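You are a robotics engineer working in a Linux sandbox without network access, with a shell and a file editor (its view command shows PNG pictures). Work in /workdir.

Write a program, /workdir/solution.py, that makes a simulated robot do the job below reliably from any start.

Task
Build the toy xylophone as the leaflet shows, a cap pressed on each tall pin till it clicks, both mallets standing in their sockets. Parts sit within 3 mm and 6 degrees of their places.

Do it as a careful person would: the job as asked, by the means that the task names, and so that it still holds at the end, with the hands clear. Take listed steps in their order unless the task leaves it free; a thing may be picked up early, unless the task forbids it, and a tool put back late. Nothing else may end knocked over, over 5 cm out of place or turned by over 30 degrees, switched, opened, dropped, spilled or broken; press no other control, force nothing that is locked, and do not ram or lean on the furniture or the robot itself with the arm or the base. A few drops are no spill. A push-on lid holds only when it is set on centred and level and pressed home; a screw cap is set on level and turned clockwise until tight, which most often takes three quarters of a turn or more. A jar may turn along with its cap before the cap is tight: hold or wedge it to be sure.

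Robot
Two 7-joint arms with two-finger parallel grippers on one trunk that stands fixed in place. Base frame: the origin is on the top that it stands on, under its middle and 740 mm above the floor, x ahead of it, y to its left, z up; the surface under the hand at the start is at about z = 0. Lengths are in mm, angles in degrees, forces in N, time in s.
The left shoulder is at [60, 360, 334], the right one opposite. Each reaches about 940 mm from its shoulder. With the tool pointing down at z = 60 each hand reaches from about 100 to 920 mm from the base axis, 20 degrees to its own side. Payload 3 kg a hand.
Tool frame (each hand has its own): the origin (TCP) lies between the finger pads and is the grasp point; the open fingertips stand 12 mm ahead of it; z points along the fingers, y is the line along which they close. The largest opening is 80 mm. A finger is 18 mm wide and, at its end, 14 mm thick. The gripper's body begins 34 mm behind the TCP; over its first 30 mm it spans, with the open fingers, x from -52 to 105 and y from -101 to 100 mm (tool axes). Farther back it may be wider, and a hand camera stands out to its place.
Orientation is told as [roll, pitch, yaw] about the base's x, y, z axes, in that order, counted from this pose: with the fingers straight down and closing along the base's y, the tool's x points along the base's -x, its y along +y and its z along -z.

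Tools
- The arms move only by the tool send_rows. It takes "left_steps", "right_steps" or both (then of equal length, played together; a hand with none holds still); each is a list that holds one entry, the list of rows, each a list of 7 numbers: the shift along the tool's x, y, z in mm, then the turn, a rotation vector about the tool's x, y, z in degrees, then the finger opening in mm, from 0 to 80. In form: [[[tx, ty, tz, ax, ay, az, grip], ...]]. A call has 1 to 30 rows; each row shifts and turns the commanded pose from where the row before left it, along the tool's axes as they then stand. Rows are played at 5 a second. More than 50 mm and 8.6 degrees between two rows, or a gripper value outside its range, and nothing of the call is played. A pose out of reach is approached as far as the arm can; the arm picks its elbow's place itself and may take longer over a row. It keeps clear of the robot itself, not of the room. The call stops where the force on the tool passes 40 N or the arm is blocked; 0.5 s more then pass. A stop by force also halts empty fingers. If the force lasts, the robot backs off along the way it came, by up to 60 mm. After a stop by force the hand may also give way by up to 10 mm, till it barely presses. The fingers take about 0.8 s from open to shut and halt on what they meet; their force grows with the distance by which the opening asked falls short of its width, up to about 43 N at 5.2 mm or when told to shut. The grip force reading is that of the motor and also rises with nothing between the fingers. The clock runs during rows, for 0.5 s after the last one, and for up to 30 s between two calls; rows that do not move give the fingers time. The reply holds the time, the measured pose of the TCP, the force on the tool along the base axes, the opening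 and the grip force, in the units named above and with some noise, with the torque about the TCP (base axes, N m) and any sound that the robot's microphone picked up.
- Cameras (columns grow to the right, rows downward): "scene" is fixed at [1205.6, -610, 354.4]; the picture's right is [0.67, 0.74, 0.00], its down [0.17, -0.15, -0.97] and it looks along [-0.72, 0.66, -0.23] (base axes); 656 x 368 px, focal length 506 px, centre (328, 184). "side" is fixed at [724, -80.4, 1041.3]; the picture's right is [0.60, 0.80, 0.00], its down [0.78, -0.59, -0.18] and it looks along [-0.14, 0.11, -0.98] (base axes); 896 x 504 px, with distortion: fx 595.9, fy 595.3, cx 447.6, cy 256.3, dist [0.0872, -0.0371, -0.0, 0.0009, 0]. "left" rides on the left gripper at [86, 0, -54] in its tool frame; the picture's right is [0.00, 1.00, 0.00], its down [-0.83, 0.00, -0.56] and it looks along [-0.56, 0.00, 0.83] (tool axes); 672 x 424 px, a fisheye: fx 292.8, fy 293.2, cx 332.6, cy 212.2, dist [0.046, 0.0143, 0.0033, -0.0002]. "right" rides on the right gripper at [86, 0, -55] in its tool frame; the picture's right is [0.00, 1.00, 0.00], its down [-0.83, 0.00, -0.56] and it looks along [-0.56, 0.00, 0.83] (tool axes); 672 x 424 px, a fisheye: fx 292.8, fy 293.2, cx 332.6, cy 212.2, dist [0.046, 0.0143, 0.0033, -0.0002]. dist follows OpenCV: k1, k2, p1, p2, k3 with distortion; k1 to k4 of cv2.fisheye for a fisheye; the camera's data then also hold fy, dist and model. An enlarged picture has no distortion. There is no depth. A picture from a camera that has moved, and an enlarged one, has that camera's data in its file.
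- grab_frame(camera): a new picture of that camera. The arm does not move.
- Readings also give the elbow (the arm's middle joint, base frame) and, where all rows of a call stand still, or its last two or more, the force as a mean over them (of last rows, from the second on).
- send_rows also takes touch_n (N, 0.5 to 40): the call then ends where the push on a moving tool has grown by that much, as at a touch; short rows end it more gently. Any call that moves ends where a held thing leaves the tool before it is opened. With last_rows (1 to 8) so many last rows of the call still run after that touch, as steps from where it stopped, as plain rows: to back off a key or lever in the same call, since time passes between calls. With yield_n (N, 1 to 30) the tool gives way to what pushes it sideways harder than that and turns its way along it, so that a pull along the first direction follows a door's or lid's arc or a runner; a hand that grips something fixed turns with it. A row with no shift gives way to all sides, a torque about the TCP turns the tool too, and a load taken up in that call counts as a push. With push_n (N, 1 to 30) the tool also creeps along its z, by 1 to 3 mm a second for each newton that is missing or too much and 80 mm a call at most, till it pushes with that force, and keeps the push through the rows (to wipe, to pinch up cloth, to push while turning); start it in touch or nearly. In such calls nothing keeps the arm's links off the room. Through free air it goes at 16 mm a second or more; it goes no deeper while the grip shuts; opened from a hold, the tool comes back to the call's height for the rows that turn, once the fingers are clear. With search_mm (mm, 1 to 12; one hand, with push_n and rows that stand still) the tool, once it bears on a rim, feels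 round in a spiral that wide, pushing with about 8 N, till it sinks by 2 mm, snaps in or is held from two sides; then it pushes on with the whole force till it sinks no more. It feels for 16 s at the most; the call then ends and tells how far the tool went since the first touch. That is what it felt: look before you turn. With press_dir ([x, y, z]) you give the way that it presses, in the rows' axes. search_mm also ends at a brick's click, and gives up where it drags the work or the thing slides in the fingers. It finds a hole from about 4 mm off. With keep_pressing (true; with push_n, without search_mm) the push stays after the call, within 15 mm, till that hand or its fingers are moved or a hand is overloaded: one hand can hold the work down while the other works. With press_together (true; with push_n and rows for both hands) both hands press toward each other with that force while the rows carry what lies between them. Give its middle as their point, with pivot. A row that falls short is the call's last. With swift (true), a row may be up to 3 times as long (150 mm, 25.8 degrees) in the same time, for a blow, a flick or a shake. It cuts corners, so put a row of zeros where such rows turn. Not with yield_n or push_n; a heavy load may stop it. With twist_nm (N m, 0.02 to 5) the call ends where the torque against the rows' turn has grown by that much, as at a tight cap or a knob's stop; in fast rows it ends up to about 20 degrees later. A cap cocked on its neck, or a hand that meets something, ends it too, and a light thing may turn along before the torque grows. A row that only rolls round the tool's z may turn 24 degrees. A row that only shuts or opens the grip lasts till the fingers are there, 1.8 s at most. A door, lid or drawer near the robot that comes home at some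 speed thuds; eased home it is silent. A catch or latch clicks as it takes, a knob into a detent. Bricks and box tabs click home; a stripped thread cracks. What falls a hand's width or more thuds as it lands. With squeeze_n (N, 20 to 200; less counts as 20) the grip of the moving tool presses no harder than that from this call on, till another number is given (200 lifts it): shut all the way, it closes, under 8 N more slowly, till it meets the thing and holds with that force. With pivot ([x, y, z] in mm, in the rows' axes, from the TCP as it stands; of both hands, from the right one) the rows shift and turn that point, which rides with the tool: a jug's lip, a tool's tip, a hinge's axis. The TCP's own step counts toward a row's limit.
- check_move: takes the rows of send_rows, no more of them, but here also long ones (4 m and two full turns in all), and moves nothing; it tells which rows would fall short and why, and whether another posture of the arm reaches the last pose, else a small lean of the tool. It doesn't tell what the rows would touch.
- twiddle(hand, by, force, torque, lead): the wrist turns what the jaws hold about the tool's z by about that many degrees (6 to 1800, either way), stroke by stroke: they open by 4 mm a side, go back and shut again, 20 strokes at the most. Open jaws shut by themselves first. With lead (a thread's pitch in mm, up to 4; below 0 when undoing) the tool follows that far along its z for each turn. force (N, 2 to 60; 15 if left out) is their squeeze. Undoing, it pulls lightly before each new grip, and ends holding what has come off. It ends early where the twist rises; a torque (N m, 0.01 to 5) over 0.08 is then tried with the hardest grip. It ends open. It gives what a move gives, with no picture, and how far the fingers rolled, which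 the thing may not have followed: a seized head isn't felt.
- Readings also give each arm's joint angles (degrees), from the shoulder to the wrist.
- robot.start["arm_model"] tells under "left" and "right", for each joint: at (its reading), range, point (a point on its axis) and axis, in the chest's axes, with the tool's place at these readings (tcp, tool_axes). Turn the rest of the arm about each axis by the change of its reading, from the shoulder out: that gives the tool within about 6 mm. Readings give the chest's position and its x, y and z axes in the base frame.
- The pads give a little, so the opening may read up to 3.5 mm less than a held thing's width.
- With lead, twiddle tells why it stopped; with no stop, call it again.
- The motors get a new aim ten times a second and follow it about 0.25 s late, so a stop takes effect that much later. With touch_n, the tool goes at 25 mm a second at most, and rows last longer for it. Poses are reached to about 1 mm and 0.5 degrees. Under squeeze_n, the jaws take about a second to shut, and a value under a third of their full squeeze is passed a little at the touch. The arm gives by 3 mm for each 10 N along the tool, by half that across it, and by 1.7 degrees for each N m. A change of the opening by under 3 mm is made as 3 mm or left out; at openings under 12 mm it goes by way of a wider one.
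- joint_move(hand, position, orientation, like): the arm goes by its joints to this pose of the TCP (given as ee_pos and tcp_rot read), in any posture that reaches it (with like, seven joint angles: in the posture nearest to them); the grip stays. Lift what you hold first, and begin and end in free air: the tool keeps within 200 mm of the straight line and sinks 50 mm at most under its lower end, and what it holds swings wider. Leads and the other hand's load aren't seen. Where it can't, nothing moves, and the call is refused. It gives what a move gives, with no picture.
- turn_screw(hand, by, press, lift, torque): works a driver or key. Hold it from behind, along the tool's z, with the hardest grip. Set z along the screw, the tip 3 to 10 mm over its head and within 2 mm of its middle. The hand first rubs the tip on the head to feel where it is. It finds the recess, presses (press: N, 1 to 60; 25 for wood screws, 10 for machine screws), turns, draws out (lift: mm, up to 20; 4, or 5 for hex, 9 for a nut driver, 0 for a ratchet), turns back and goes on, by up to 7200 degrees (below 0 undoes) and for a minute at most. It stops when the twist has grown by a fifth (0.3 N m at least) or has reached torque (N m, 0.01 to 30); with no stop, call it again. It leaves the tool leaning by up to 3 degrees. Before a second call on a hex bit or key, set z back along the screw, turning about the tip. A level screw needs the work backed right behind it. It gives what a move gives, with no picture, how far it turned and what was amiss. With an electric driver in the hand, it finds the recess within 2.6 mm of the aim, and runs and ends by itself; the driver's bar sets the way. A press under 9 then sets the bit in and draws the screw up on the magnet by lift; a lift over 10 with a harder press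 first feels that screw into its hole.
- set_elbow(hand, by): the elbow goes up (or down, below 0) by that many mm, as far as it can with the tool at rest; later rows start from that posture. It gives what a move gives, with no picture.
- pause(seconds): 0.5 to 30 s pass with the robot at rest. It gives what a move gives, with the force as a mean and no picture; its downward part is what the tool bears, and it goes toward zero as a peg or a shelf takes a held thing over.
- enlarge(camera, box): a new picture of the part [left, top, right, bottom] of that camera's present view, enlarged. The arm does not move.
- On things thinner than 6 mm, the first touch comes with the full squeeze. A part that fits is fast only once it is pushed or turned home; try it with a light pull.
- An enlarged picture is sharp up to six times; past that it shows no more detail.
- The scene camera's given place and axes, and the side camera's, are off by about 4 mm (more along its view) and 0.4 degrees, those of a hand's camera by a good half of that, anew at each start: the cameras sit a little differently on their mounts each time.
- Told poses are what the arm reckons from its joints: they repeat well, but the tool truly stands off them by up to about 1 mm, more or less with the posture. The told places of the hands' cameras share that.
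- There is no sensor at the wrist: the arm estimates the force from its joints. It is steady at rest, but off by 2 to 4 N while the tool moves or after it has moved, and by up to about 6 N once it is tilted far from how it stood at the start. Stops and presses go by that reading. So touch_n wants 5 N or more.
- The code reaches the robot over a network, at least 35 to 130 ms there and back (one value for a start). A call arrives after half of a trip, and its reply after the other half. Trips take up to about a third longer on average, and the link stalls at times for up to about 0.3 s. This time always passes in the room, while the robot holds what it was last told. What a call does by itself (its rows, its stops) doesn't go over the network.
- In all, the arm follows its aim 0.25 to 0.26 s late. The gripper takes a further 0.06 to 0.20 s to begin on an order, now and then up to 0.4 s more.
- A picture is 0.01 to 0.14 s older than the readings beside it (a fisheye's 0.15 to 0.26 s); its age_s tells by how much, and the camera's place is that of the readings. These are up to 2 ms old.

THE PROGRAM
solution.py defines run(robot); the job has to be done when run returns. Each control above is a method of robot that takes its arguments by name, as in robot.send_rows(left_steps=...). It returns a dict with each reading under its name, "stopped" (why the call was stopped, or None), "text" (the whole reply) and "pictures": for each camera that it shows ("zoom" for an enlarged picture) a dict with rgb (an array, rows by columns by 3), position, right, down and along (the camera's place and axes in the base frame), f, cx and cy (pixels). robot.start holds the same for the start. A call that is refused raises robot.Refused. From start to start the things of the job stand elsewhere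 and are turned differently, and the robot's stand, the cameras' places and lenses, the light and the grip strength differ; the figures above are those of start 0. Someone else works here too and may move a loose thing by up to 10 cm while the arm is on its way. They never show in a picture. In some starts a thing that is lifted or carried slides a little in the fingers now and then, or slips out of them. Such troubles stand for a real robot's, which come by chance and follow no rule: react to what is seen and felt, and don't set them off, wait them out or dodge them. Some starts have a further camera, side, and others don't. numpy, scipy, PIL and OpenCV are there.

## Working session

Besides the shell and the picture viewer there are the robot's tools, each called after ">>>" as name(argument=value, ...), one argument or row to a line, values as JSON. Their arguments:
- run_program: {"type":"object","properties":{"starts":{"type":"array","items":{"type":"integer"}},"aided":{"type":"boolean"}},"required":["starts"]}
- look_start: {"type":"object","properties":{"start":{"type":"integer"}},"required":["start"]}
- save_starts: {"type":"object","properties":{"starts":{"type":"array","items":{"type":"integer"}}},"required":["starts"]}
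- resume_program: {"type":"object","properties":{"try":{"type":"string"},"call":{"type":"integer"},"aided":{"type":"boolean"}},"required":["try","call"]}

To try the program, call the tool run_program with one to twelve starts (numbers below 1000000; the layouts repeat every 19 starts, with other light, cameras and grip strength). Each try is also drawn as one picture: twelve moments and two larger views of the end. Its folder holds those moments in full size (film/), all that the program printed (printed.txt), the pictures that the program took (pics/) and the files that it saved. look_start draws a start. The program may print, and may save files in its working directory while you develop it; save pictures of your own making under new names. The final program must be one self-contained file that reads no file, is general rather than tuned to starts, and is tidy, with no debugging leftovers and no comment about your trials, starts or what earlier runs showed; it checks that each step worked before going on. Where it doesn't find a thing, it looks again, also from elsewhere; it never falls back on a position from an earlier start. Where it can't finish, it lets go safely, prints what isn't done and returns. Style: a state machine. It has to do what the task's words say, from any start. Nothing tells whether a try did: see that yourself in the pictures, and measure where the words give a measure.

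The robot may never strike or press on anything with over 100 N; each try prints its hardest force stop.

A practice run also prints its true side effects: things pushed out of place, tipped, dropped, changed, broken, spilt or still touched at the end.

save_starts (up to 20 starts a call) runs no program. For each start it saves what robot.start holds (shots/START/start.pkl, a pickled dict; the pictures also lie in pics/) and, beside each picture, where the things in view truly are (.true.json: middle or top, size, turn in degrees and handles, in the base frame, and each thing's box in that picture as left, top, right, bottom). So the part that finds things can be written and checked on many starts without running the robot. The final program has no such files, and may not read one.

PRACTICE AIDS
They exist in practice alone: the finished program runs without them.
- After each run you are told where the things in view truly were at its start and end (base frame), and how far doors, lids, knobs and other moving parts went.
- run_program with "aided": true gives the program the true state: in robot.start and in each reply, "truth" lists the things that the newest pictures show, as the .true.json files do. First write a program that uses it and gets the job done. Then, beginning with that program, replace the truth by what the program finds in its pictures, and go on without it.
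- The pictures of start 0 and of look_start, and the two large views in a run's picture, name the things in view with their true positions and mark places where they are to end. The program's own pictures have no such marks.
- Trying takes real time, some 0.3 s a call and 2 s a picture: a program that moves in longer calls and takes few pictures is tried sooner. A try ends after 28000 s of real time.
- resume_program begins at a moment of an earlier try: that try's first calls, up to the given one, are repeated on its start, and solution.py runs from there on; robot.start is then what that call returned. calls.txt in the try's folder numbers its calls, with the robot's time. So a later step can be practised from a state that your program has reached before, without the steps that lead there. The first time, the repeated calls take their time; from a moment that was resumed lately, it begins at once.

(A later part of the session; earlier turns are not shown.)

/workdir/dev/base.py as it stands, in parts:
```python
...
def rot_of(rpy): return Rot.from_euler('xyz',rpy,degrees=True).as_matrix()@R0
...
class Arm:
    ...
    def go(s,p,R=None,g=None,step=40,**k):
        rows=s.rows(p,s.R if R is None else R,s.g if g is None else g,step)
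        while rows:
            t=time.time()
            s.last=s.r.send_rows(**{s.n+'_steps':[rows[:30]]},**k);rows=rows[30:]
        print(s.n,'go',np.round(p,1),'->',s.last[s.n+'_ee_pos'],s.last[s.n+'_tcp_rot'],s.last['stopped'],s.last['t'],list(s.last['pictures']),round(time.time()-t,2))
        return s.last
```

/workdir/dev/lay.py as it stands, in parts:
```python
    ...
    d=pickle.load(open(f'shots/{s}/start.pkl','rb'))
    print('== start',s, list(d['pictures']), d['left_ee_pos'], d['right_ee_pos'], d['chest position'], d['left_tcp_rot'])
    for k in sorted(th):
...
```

View /workdir/v/a.png

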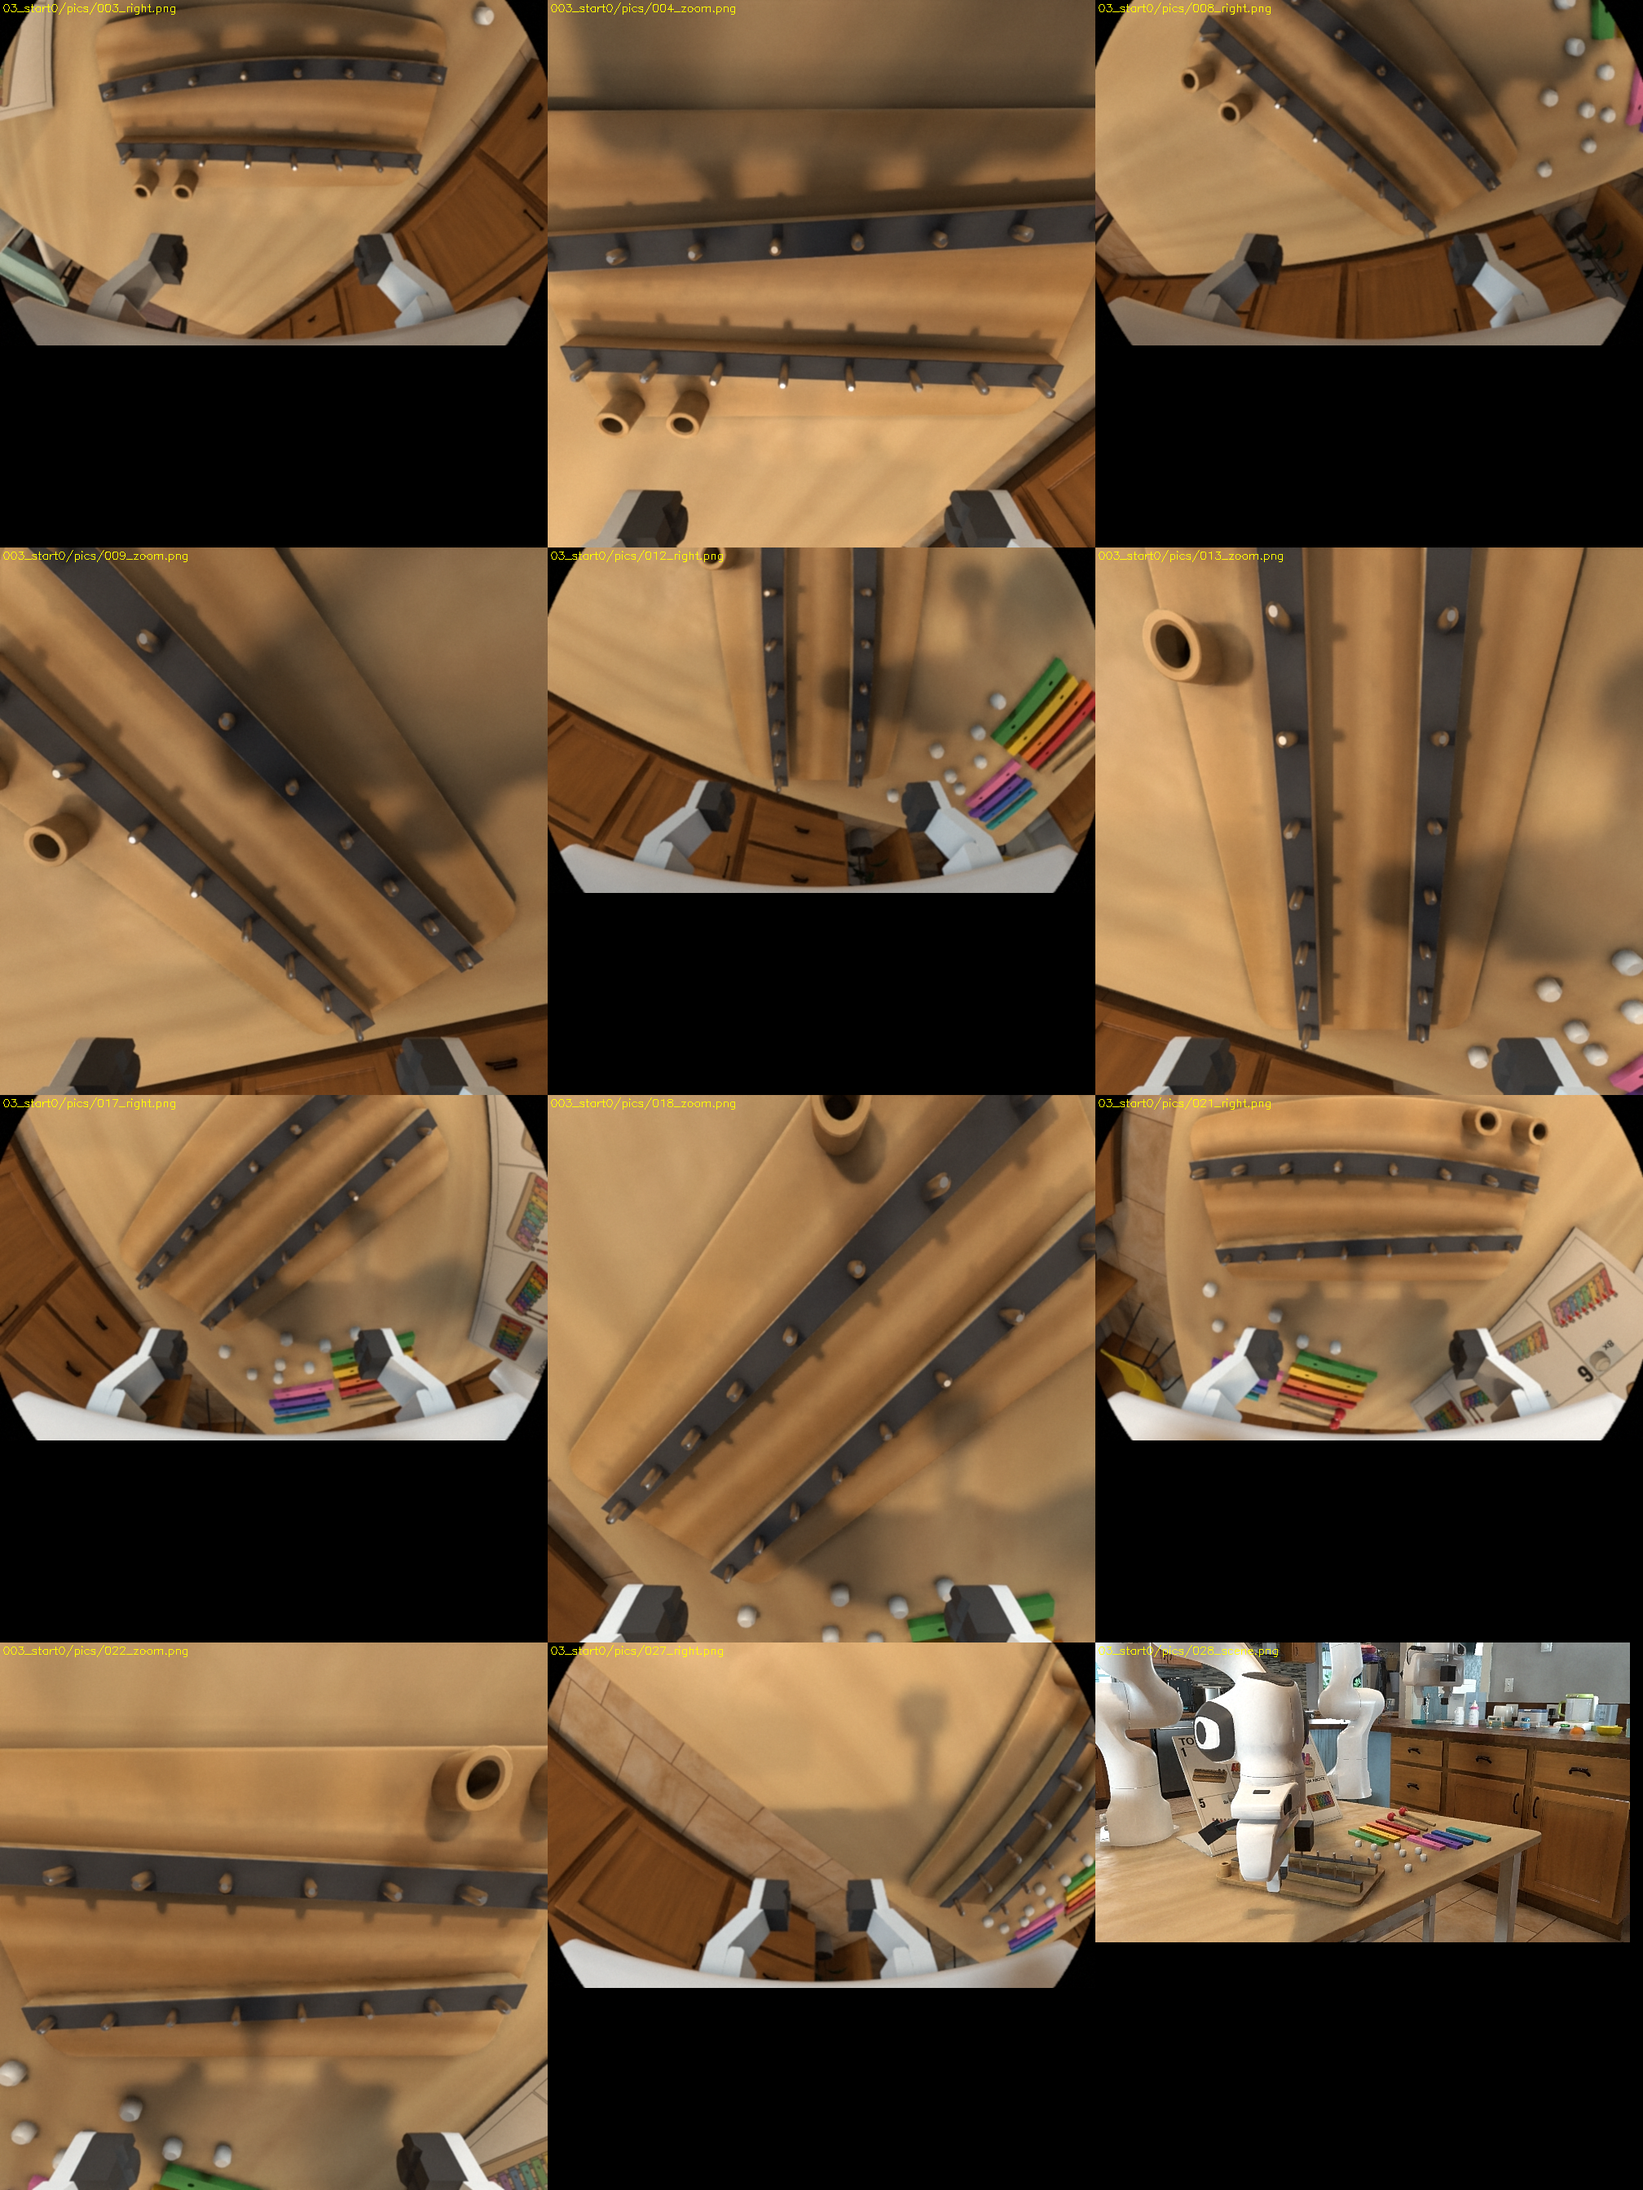

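View /workdir/v/b.png

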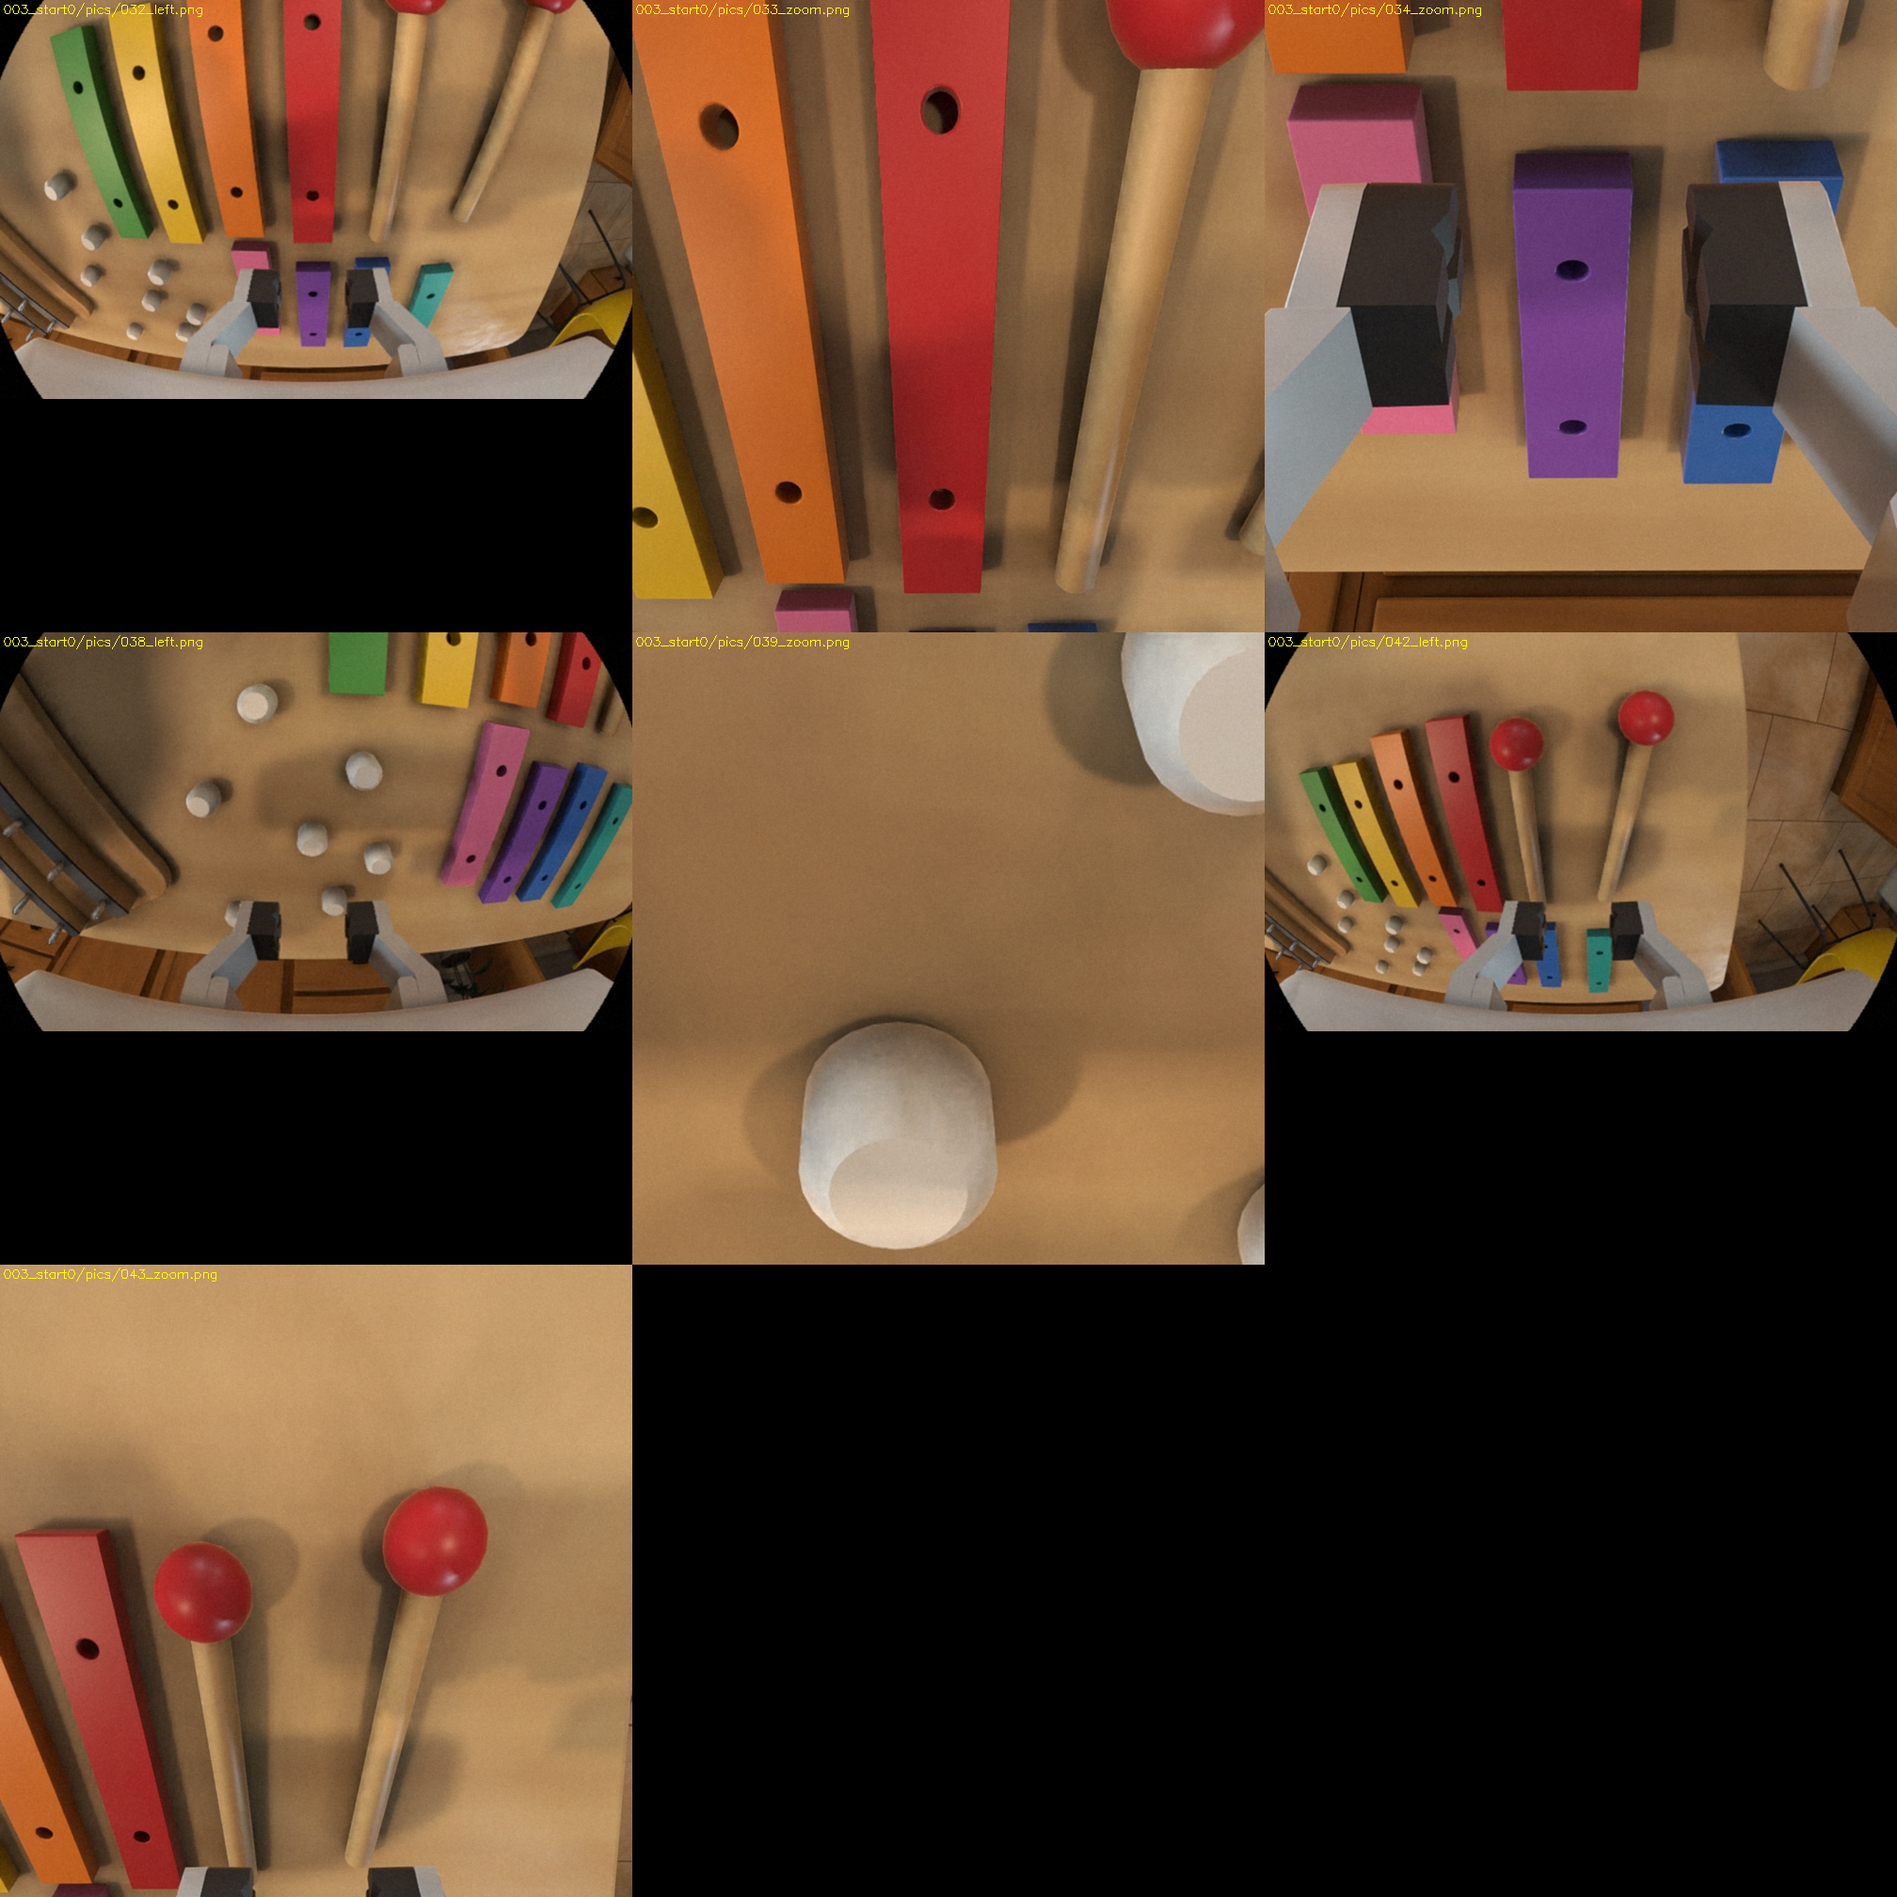

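```bash
cd /workdir; cat > dev/cam.py <<'E'
import numpy as np, cv2, json, pickle
from scipy.spatial.transform import Rotation as Rot
class Cam:
    def __init__(s,p):
        s.rgb=p.get('rgb'); s.pos=np.array(p['position'],float)
        s.A=np.array([p['right'],p['down'],p['along']],float)
        s.f=p['f'];s.fy=p.get('fy',p['f']);s.cx=p['cx'];s.cy=p['cy'];s.model=p.get('model');s.k=np.array(p.get('dist',[0]*5),float)
    def px(s,P):
        q=(np.asarray(P,float)-s.pos)@s.A.T
        x,y,z=q[...,0],q[...,1],q[...,2]
        if s.model=='fisheye':
            r=np.hypot(x,y)+1e-9;t=np.arctan2(r,z);t2=t*t
            d=t*(1+t2*(s.k[0]+t2*(s.k[1]+t2*(s.k[2]+t2*s.k[3]))))/r
            u,v=x*d,y*d
        else:
            u,v=x/z,y/z
            if s.model=='radial':
                r2=u*u+v*v;k=s.k;g=1+r2*(k[0]+r2*(k[1]+r2*k[4]))
                u,v=u*g+2*k[2]*u*v+k[3]*(r2+2*u*u),v*g+k[2]*(r2+2*v*v)+2*k[3]*u*v
        return np.stack([s.cx+s.f*u,s.cy+s.fy*v],-1)
    def ortho(s,o,ex,ey,us,vs):
        P=np.asarray(o,float)+us[None,:,None]*np.asarray(ex,float)+vs[:,None,None]*np.asarray(ey,float)
        m=s.px(P).astype(np.float32)
        return cv2.remap(s.rgb,m[...,0],m[...,1],cv2.INTER_CUBIC)
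def load(f):
    p=json.load(open(f[:-4]+'.json'));p['rgb']=cv2.imread(f)[...,::-1].copy();return p
E
cat > dev/o1.py <<'E'
import sys;sys.path.insert(0,'dev')
from cam import *
log=pickle.load(open('runs/003_start0/log.pkl','rb'))
a=np.radians(-153);ex=[np.cos(a),np.sin(a),0];ey=[-np.sin(a),np.cos(a),0]
ims=[]
for i in (1,9,0,8):
    c=Cam(log[i][2]); print({k:v for k,v in log[i][2].items() if k!='rgb'}, log[i][1]['right_ee_pos'],log[i][1]['right_tcp_rot'])
    us=np.arange(-165,165,1/3);vs=np.arange(95,-95,-1/3)
    im=c.ortho([539,-184,29],ex,ey,us,vs)
    for u in range(-160,161,20):
        x=int((u+165)*3);cv2.line(im,(x,0),(x,8),(255,255,255));cv2.putText(im,str(u),(x-10,20),0,.35,(255,255,255))
    for v in range(-80,81,20):
        y=int((95-v)*3);cv2.line(im,(0,y),(8,y),(255,255,255));cv2.putText(im,str(v),(10,y+3),0,.35,(255,255,255))
    ims.append(im)
cv2.imwrite('v/a.png',np.vstack([np.hstack(ims[:2]),np.hstack(ims[2:])])[...,::-1])
E
python3 dev/o1.py
```

```text
{'position': array([ 509.2, -125.4,  205.4]), 'right': array([ 8.915e-01,  4.530e-01, -4.000e-04]), 'down': array([ 0.3747, -0.7371,  0.5625]), 'along': array([ 0.2545, -0.5016, -0.8268]), 'f': 422.2, 'cx': 330.0, 'cy': 484.5, 'age_s': 0.208} [547.5, -202.1, 150.3] [0.0, 0.0, -63.1]
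{'position': array([ 568.4, -242.1,  205.1]), 'right': array([-8.915e-01, -4.531e-01,  5.000e-04]), 'down': array([-0.3731,  0.7347,  0.5666]), 'along': array([-0.2572,  0.505 , -0.8239]), 'f': 422.2, 'cx': 330.0, 'cy': 484.5, 'age_s': 0.218} [529.5, -165.7, 150.4] [0.0, -0.3, 116.9]
{'position': array([ 509.2, -125.4,  205.4]), 'right': array([ 8.915e-01,  4.529e-01, -3.000e-04]), 'down': array([ 0.3746, -0.7371,  0.5625]), 'along': array([ 0.2545, -0.5016, -0.8268]), 'f': 292.8, 'cx': 332.6, 'cy': 212.2, 'fy': 293.2, 'dist': array([ 0.046 ,  0.0143,  0.0033, -0.0002]), 'model': 'fisheye', 'age_s': 0.214} [547.5, -202.1, 150.3] [0.0, 0.0, -63.1]
{'position': array([ 568.4, -242.1,  205.1]), 'right': array([-8.915e-01, -4.531e-01,  5.000e-04]), 'down': array([-0.3731,  0.7347,  0.5666]), 'along': array([-0.2572,  0.505 , -0.8239]), 'f': 292.8, 'cx': 332.6, 'cy': 212.2, 'fy': 293.2, 'dist': array([ 0.046 ,  0.0143,  0.0033, -0.0002]), 'model': 'fisheye', 'age_s': 0.225} [529.5, -165.7, 150.4] [0.0, -0.3, 116.9]
```

View /workdir/v/a.png

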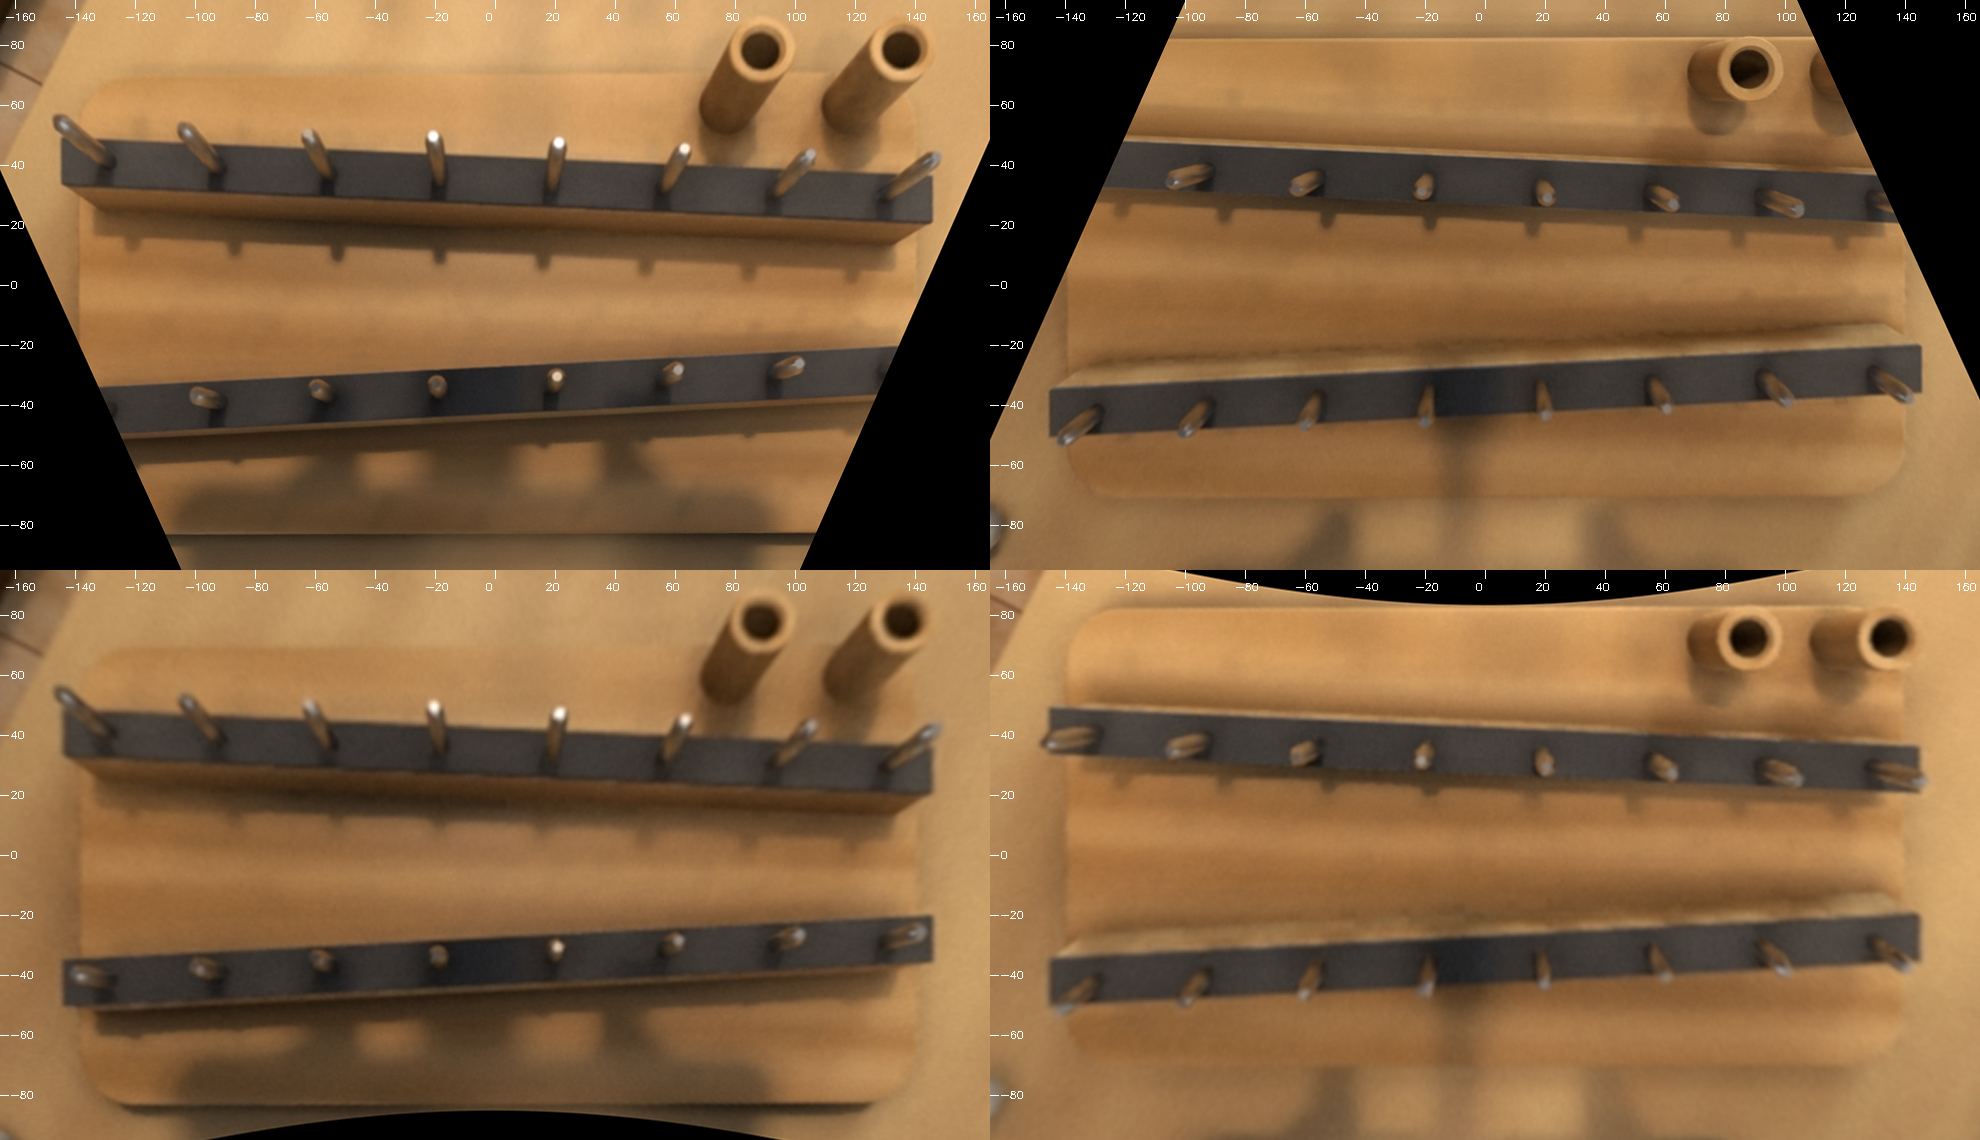

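```bash
cd /workdir; cat dev/base.py > solution.py; cat >> solution.py <<'E'
def run(robot):
    L=Arm(robot,'left');R=Arm(robot,'right')
    log=[]
    def shot(a,box=None,cam=None,tag=''):
        z=robot.enlarge(camera=cam or a.n,box=box) if box else robot.grab_frame(camera=cam or a.n)
        p=list(z['pictures'].values())[0]
        log.append((a.n,{k:v for k,v in a.last.items() if k not in('pictures','truth')},p,tag,box))
    def at(a,p,Rm=None,g=None):
        a.go(p,Rm,g); a.last=robot.pause(seconds=0.5)
    F=np.array([539,-184,0.]);an=np.radians(-153);ex=np.array([np.cos(an),np.sin(an),0]);ey=np.array([-np.sin(an),np.cos(an),0])
    def box_at(a,P,half):
        q=a.R.T@(P-a.p)-[86,0,-54.5]
        c=np.array([q[1],-0.828*q[0]-0.561*q[2],-0.561*q[0]+0.828*q[2]])
        r=np.hypot(c[0],c[1]);t=np.arctan2(r,c[2]);d=t*(1+.046*t*t)/r*293
        u,v=332.6+c[0]*d,212.2+c[1]*d
        v=max(v,half);u=min(max(u,half),672-half)
        return [int(u-half),int(v-half),int(u+half),int(v+half)]
    for yaw,sg in ((-63,1),(117,-1)):
        Rm=rot_of([0,0,yaw])
        for x in (-111,-37,37,111):
            at(R,F+ex*x+ey*sg*20+[0,0,110],Rm)
            shot(R,[152,0,512,280],tag='frame')
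            shot(R,box_at(R,F+ex*x+ey*35+[0,0,40],70),tag='tall')
            shot(R,box_at(R,F+ex*x-ey*35+[0,0,40],70),tag='short')
        shot(R,box_at(R,F+ex*105+ey*70+[0,0,45],80),tag='sock')
        shot(R,tag='raw')
        at(R,F+[0,0,200],Rm); shot(R,[152,0,512,280],tag='frame');shot(R,tag='raw')
    for rpy in ([0,20,27],[20,0,27],[-20,0,27],[0,-15,-30],[0,20,-30]):
        at(R,F+[30,0,200],rot_of(rpy)); shot(R,[152,0,512,280],tag='frame');shot(R,tag='raw')
    at(R,[560,-380,330],rot_of([0,0,0]))
    for P in ([450,190],[450,150],[460,110],[460,70],[618,283],[605,230],[605,190],[585,150],[451,230]):
        at(L,[P[0]+30,P[1],100]);shot(L,box_at(L,np.array([P[0],P[1],10.]),135),tag='bar')
    # fingers seen by the other hand
    at(L,[520,200,330],rot_of([0,0,0]),60)
    at(L,[560,30,200],rot_of([-45,0,0]))
    at(R,[560,-130,250],rot_of([0,0,90]))
    shot(R,tag='fing');shot(R,box_at(R,np.array([560,30,200.]),60),tag='fing')
    at(L,[560,30,200],rot_of([-45,0,0])@Rot.from_euler('z',45,degrees=True).as_matrix())
    shot(R,tag='fing');shot(R,box_at(R,np.array([560,30,200.]),60),tag='fing')
    pickle.dump(log,open('log.pkl','wb'))
E
sed -i 's/^        print(s.n/        if s.last["stopped"]: print(s.n/' solution.py
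```

```text
(no output)
```

>>> run_program(
  starts=[0],
)

```text
start 0: the program crashed; ended at 78 s after 109 calls; force stops 0; side effects: none; picture: runs/004_start0/film.png
truly, at the start (base frame, mm): xylophone frame middle [539.0, -184.0, 26.0], turned -153.0 degrees; red xylophone bar middle [450.0, 190.0, 5.0], turned -90.0 degrees; orange xylophone bar middle [450.0, 150.0, 5.0], turned -90.0 degrees; yellow xylophone bar middle [460.0, 110.0, 5.0], turned -90.0 degrees; green xylophone bar middle [460.0, 70.0, 5.0], turned -90.0 degrees; teal xylophone bar middle [618.0, 283.0, 5.0], turned -88.0 degrees; blue xylophone bar middle [605.0, 230.0, 5.0], turned -90.0 degrees; purple xylophone bar middle [605.0, 190.0, 5.0], turned -90.0 degrees; pink xylophone bar middle [585.0, 150.0, 5.0], turned -90.0 degrees; xylophone mallet middle [451.0, 230.0, 10.0], turned -90.0 degrees; xylophone mallet middle [437.0, 289.0, 10.0], turned -96.0 degrees; pin cap middle [650.0, 65.0, 8.0], turned -160.0 degrees; pin cap middle [665.0, -2.0, 8.0], turned -17.0 degrees; pin cap middle [575.0, -5.0, 8.0], turned -44.0 degrees; pin cap middle [561.0, 76.0, 8.0], turned -152.0 degrees; pin cap middle [600.0, 51.0, 8.0], turned 104.0 degrees
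truly, at the end (base frame, mm): xylophone frame middle [539.0, -184.0, 26.0], turned -153.0 degrees; red xylophone bar middle [450.0, 190.0, 5.0], turned -90.0 degrees; orange xylophone bar middle [450.0, 150.0, 5.0], turned -90.0 degrees; yellow xylophone bar middle [460.0, 110.0, 5.0], turned -90.0 degrees; green xylophone bar middle [460.0, 70.0, 5.0], turned -90.0 degrees; teal xylophone bar middle [618.0, 283.0, 5.0], turned -88.0 degrees; blue xylophone bar middle [605.0, 230.0, 5.0], turned -90.0 degrees; purple xylophone bar middle [605.0, 190.0, 5.0], turned -90.0 degrees; pink xylophone bar middle [585.0, 150.0, 5.0], turned -90.0 degrees; xylophone mallet middle [451.0, 230.0, 10.0], turned -90.0 degrees; xylophone mallet middle [437.0, 289.0, 10.0], turned -96.0 degrees; pin cap middle [650.0, 65.0, 8.0], turned -160.0 degrees; pin cap middle [665.0, -2.0, 8.0], turned -17.0 degrees; pin cap middle [575.0, -5.0, 8.0], turned -44.0 degrees; pin cap middle [561.0, 76.0, 8.0], turned -152.0 degrees; pin cap middle [600.0, 51.0, 8.0], turned 104.0 degrees
Traceback (most recent call last):
  File "solution.py", line 63, in run
    shot(R,tag='fing');shot(R,box_at(R,np.array([560,30,200.]),60),tag='fing')
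                       ~~~~^^^^^^^^^^^^^^^^^^^^^^^^^^^^^^^^^^^^^^^^^^^^^^^^^^^
  File "solution.py", line 31, in shot
    z=robot.enlarge(camera=cam or a.n,box=box) if box else robot.grab_frame(camera=cam or a.n)
      ~~~~~~~~~~~~~^^^^^^^^^^^^^^^^^^^^^^^^^^^
Refused: 442 is not a number from 0 to 424
```

```bash
cd /workdir; ls runs/004_start0/pics/*.png | xargs -n1 basename | tr '\n' ' '; cat > dev/fit1.py <<'E'
import sys,glob;sys.path.insert(0,'dev')
from cam import *
from scipy.optimize import least_squares
from scipy.ndimage import map_coordinates, gaussian_filter
files=sorted(glob.glob('runs/004_start0/pics/*.png'))
files=[f for f in files if 0<int(f.split('/')[-1][:3])<=100]
pics=[load(f) for f in files]
pics=[(f,p) for f,p in zip(files,pics) if p['position'][1]<-20 and 'left' not in f]
mode=sys.argv[1]
if mode=='zoom': pics=[(f,p) for f,p in pics if 'zoom' in f]
if mode=='raw': pics=[(f,p) for f,p in pics if 'zoom' not in f]
print(len(pics))
names='fx fy yaw z0 tx ty tz rx ry rz hl y1 s1 y2 s2 hw felt sx1 sx2 sy sz sr bias dcx dcy'.split()
x0=dict(fx=539,fy=-184,yaw=-153,z0=29,tx=0,ty=0,tz=0,rx=0,ry=0,rz=0,hl=145,y1=35,s1=-.047,y2=-35,s2=.047,hw=8,felt=2,sx1=82,sx2=125,sy=70,sz=43,sr=6,bias=0,dcx=0,dcy=0)
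def cam(p,v):
    c=Cam(p);c.pos=c.pos+c.A.T@np.array([v['tx'],v['ty'],v['tz']]);c.A=Rot.from_rotvec(np.radians([v['rx'],v['ry'],v['rz']])).as_matrix().T@c.A
    c.cx+=v['dcx'];c.cy+=v['dcy'];return c
def model(v,cpos):
    a=np.radians(v['yaw']);Rf=Rot.from_rotvec([0,0,a]).as_matrix();o=np.array([v['fx'],v['fy'],0])
    cl=Rf.T@(cpos-o)
    P=[];N=[];K=[]
    xs=np.linspace(-.98,.98,120)*v['hl']
    for y,s in ((v['y1'],v['s1']),(v['y2'],v['s2'])):
        for sg in (1,-1):
            for x in xs: P.append([x,y+s*x+sg*v['hw'],0]);N.append([0,sg,0]);K.append(0)
            for t in np.linspace(-.75,.75,8): P.append([sg*v['hl'],y+s*sg*v['hl']+t*v['hw'],0]);N.append([sg,0,0]);K.append(0)
    for sx in (v['sx1'],v['sx2']):
        for t in np.linspace(0,2*np.pi,24,endpoint=False):
            P.append([sx+v['sr']*np.cos(t),v['sy']+v['sr']*np.sin(t),v['sz']-29]);N.append([np.cos(t),np.sin(t),0]);K.append(1)
    P=np.array(P);N=np.array(N,float);K=np.array(K)
    P[:,2]+=v['z0']
    face=((cl-P)*N).sum(1)>0
    P[(K==0)&face,2]-=v['felt']
    return P@Rf.T+o,N@Rf.T,K
def measure(p,v,rng):
    c=cam(p,v);P,N,K=model(v,c.pos)
    T=np.cross([0,0,1.],N)
    u=c.px(P);t=c.px(P+T*.5)-u;n=np.stack([t[:,1],-t[:,0]],1);n/=np.linalg.norm(n,axis=1)[:,None]
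    d=c.px(P+N*.5)-u;n*=np.sign((n*d).sum(1))[:,None];sc=(n*d).sum(1)*2
    if 'F' not in p: p['F']=gaussian_filter(p['rgb'][...,0].astype(np.float32),0.8)
    r=np.clip(rng*np.median(sc),2.5,30);ss=np.arange(-r,r+.01,.25)
    Q=u[:,None]+n[:,None]*ss[None,:,None]
    h,w=p['F'].shape
    ok=(Q[...,0].min(1)>1)&(Q[...,0].max(1)<w-2)&(Q[...,1].min(1)>1)&(Q[...,1].max(1)<h-2)&((P-c.pos)@c.A[2]>10)
    V=map_coordinates(p['F'],[Q[...,1],Q[...,0]],order=1,mode='nearest')
    G=V[:,4:]-V[:,:-4];s2=ss[2:-2]
    G=gaussian_filter(G,(0,1.5));k=G.argmax(1);ok&=(k>0)&(k<G.shape[1]-1);k=np.clip(k,1,G.shape[1]-2);i=np.arange(len(k))
    g0,g1,g2=G[i,k-1],G[i,k],G[i,k+1];off=s2[k]+.25*.5*(g0-g2)/np.minimum(g0-2*g1+g2,-1e-6)
    ok&=g1>6
    return ok,u+n*off[:,None],n,sc
v=dict(x0)
for it,(rng,free) in enumerate([(3,names[:3]+['sx1','sx2','sy','sz','tx','ty','tz']),(2.5,[n for n in names if n not in('z0','y2','s2','dcx','dcy')]),(1.2,[n for n in names if n not in('z0','dcx','dcy','y2','s2')]),(.8,[n for n in names if n not in('y2','s2')])]):
    M=[measure(p,v,rng) for f,p in pics]
    def res(x,split=False):
        w=dict(v);w.update(zip(free,x));w['y2']=-w['y1'];w['s2']=-w['s1'];out=[]
        for (f,p),(ok,q,n,sc) in zip(pics,M):
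            c=cam(p,w);P,N,K=model(w,c.pos);out.append(((((q-c.px(P))*n).sum(1)-w['bias'])/sc)[ok])
        return out if split else np.concatenate(out)
    s=least_squares(res,[v[n] for n in free],loss='cauchy',f_scale=rng/6,max_nfev=12,x_scale='jac')
    v.update(zip(free,s.x));v['y2']=-v['y1'];v['s2']=-v['s1']
    print(np.median(abs(s.fun)),len(s.fun),{k:round(float(a),3) for k,a in v.items()})
print([ (f[-12:-4],len(r),round(float(np.median(abs(r))),2)) for (f,p),r in zip(pics,res(s.x,True)) if len(r)])
pickle.dump(v,open(f'dev/fit_{mode}.pkl','wb'))
E
time python3 dev/fit1.py zoom; python3 dev/fit1.py raw
```

```text
000_left.png 000_right.png 000_scene.png 000_side.png 003_zoom.png 004_zoom.png 005_zoom.png 009_zoom.png 010_zoom.png 011_zoom.png 014_zoom.png 015_zoom.png 016_zoom.png 019_zoom.png 020_zoom.png 021_zoom.png 022_zoom.png 023_right.png 027_zoom.png 028_right.png 032_zoom.png 033_zoom.png 034_zoom.png 037_zoom.png 038_zoom.png 039_zoom.png 043_zoom.png 044_zoom.png 045_zoom.png 048_zoom.png 049_zoom.png 050_zoom.png 051_zoom.png 052_right.png 056_zoom.png 057_right.png 060_zoom.png 061_right.png 065_zoom.png 066_right.png 069_zoom.png 070_right.png 074_zoom.png 075_right.png 078_zoom.png 079_right.png 085_zoom.png 089_zoom.png 092_zoom.png 095_zoom.png 099_zoom.png 102_zoom.png 105_zoom.png 109_zoom.png 112_zoom.png 121_right.png 33
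0.3476094541037022 6787 {'fx': 538.876, 'fy': -183.906, 'yaw': -152.853, 'z0': 29.0, 'tx': 0.392, 'ty': -0.263, 'tz': -0.289, 'rx': 0.0, 'ry': 0.0, 'rz': 0.0, 'hl': 145.0, 'y1': 35.0, 's1': -0.047, 'y2': -35.0, 's2': 0.047, 'hw': 8.0, 'felt': 2.0, 'sx1': 84.269, 'sx2': 128.917, 'sy': 71.591, 'sz': 37.292, 'sr': 6.0, 'bias': 0.0, 'dcx': 0.0, 'dcy': 0.0}
0.12261992693848289 7016 {'fx': 538.968, 'fy': -183.879, 'yaw': -152.878, 'z0': 29.0, 'tx': -0.101, 'ty': -0.141, 'tz': -1.921, 'rx': -0.079, 'ry': 0.072, 'rz': 0.075, 'hl': 146.446, 'y1': 35.447, 's1': -0.048, 'y2': -35.447, 's2': 0.048, 'hw': 7.961, 'felt': 1.595, 'sx1': 85.092, 'sx2': 130.236, 'sy': 72.394, 'sz': 36.458, 'sr': 6.32, 'bias': -0.284, 'dcx': 0.0, 'dcy': 0.0}
0.1137562735722674 6949 {'fx': 538.977, 'fy': -183.882, 'yaw': -152.886, 'z0': 29.0, 'tx': -0.002, 'ty': -0.17, 'tz': -1.903, 'rx': -0.087, 'ry': 0.054, 'rz': 0.081, 'hl': 146.434, 'y1': 35.447, 's1': -0.048, 'y2': -35.447, 's2': 0.048, 'hw': 7.962, 'felt': 1.603, 'sx1': 85.067, 'sx2': 130.243, 'sy': 72.38, 'sz': 36.449, 'sr': 6.332, 'bias': -0.29, 'dcx': 0.0, 'dcy': 0.0}
0.09155085316745973 6903 {'fx': 538.952, 'fy': -183.895, 'yaw': -152.88, 'z0': 30.225, 'tx': -0.142, 'ty': 0.556, 'tz': -1.785, 'rx': 0.02, 'ry': 0.027, 'rz': 0.081, 'hl': 145.909, 'y1': 35.226, 's1': -0.048, 'y2': -35.226, 's2': 0.048, 'hw': 7.892, 'felt': 1.713, 'sx1': 84.889, 'sx2': 129.975, 'sy': 72.159, 'sz': 35.936, 'sr': 6.333, 'bias': -0.294, 'dcx': -0.529, 'dcy': -0.236}
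[('003_zoom', 269, 0.03), ('004_zoom', 67, 0.02), ('005_zoom', 59, 0.09), ('009_zoom', 396, 0.11), ('010_zoom', 67, 0.11), ('011_zoom', 60, 0.16), ('014_zoom', 430, 0.09), ('015_zoom', 77, 0.13), ('016_zoom', 60, 0.06), ('019_zoom', 311, 0.08), ('020_zoom', 113, 0.02), ('021_zoom', 60, 0.16), ('022_zoom', 96, 0.03), ('027_zoom', 540, 0.11), ('032_zoom', 228, 0.11), ('033_zoom', 57, 0.04), ('034_zoom', 67, 0.1), ('037_zoom', 331, 0.18), ('038_zoom', 46, 0.16), ('039_zoom', 67, 0.18), ('043_zoom', 356, 0.1), ('044_zoom', 53, 0.03), ('045_zoom', 67, 0.1), ('048_zoom', 276, 0.05), ('049_zoom', 64, 0.04), ('050_zoom', 65, 0.04), ('051_zoom', 127, 0.06), ('056_zoom', 496, 0.17), ('060_zoom', 448, 0.1), ('065_zoom', 300, 0.18), ('069_zoom', 375, 0.05), ('074_zoom', 432, 0.07), ('078_zoom', 443, 0.09)]
9
0.3949219658466399 3679 {'fx': 538.672, 'fy': -183.739, 'yaw': -152.804, 'z0': 29.0, 'tx': 0.738, 'ty': 0.033, 'tz': -0.533, 'rx': 0.0, 'ry': 0.0, 'rz': 0.0, 'hl': 145.0, 'y1': 35.0, 's1': -0.047, 'y2': -35.0, 's2': 0.047, 'hw': 8.0, 'felt': 2.0, 'sx1': 84.612, 'sx2': 129.392, 'sy': 71.868, 'sz': 37.057, 'sr': 6.0, 'bias': 0.0, 'dcx': 0.0, 'dcy': 0.0}
0.14831053925788518 3809 {'fx': 538.922, 'fy': -183.709, 'yaw': -152.822, 'z0': 29.0, 'tx': 0.042, 'ty': 0.071, 'tz': -2.423, 'rx': -0.133, 'ry': 0.139, 'rz': 0.047, 'hl': 146.622, 'y1': 35.476, 's1': -0.048, 'y2': -35.476, 's2': 0.048, 'hw': 7.928, 'felt': 1.335, 'sx1': 85.492, 'sx2': 130.759, 'sy': 72.725, 'sz': 36.617, 'sr': 6.277, 'bias': -0.096, 'dcx': 0.0, 'dcy': 0.0}
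0.13727908399024982 3807 {'fx': 538.871, 'fy': -183.736, 'yaw': -152.816, 'z0': 29.0, 'tx': 0.142, 'ty': 0.06, 'tz': -2.467, 'rx': -0.132, 'ry': 0.119, 'rz': 0.035, 'hl': 146.769, 'y1': 35.479, 's1': -0.048, 'y2': -35.479, 's2': 0.048, 'hw': 7.983, 'felt': 1.389, 'sx1': 85.582, 'sx2': 130.911, 'sy': 72.796, 'sz': 36.435, 'sr': 6.376, 'bias': -0.179, 'dcx': 0.0, 'dcy': 0.0}
0.13581286029382594 3796 {'fx': 538.984, 'fy': -183.717, 'yaw': -152.825, 'z0': 29.785, 'tx': -0.129, 'ty': 0.374, 'tz': -2.135, 'rx': 0.007, 'ry': -0.022, 'rz': 0.042, 'hl': 146.185, 'y1': 35.31, 's1': -0.048, 'y2': -35.31, 's2': 0.048, 'hw': 7.946, 'felt': 1.425, 'sx1': 85.314, 'sx2': 130.469, 'sy': 72.489, 'sz': 36.345, 'sr': 6.369, 'bias': -0.198, 'dcx': -1.039, 'dcy': -0.561}
[('23_right', 472, 0.14), ('28_right', 497, 0.14), ('52_right', 453, 0.09), ('57_right', 509, 0.12), ('61_right', 437, 0.19), ('66_right', 304, 0.15), ('70_right', 280, 0.19), ('75_right', 410, 0.11), ('79_right', 434, 0.12)]
real	0m14.537s
user	0m17.821s
sys	0m0.164s
```

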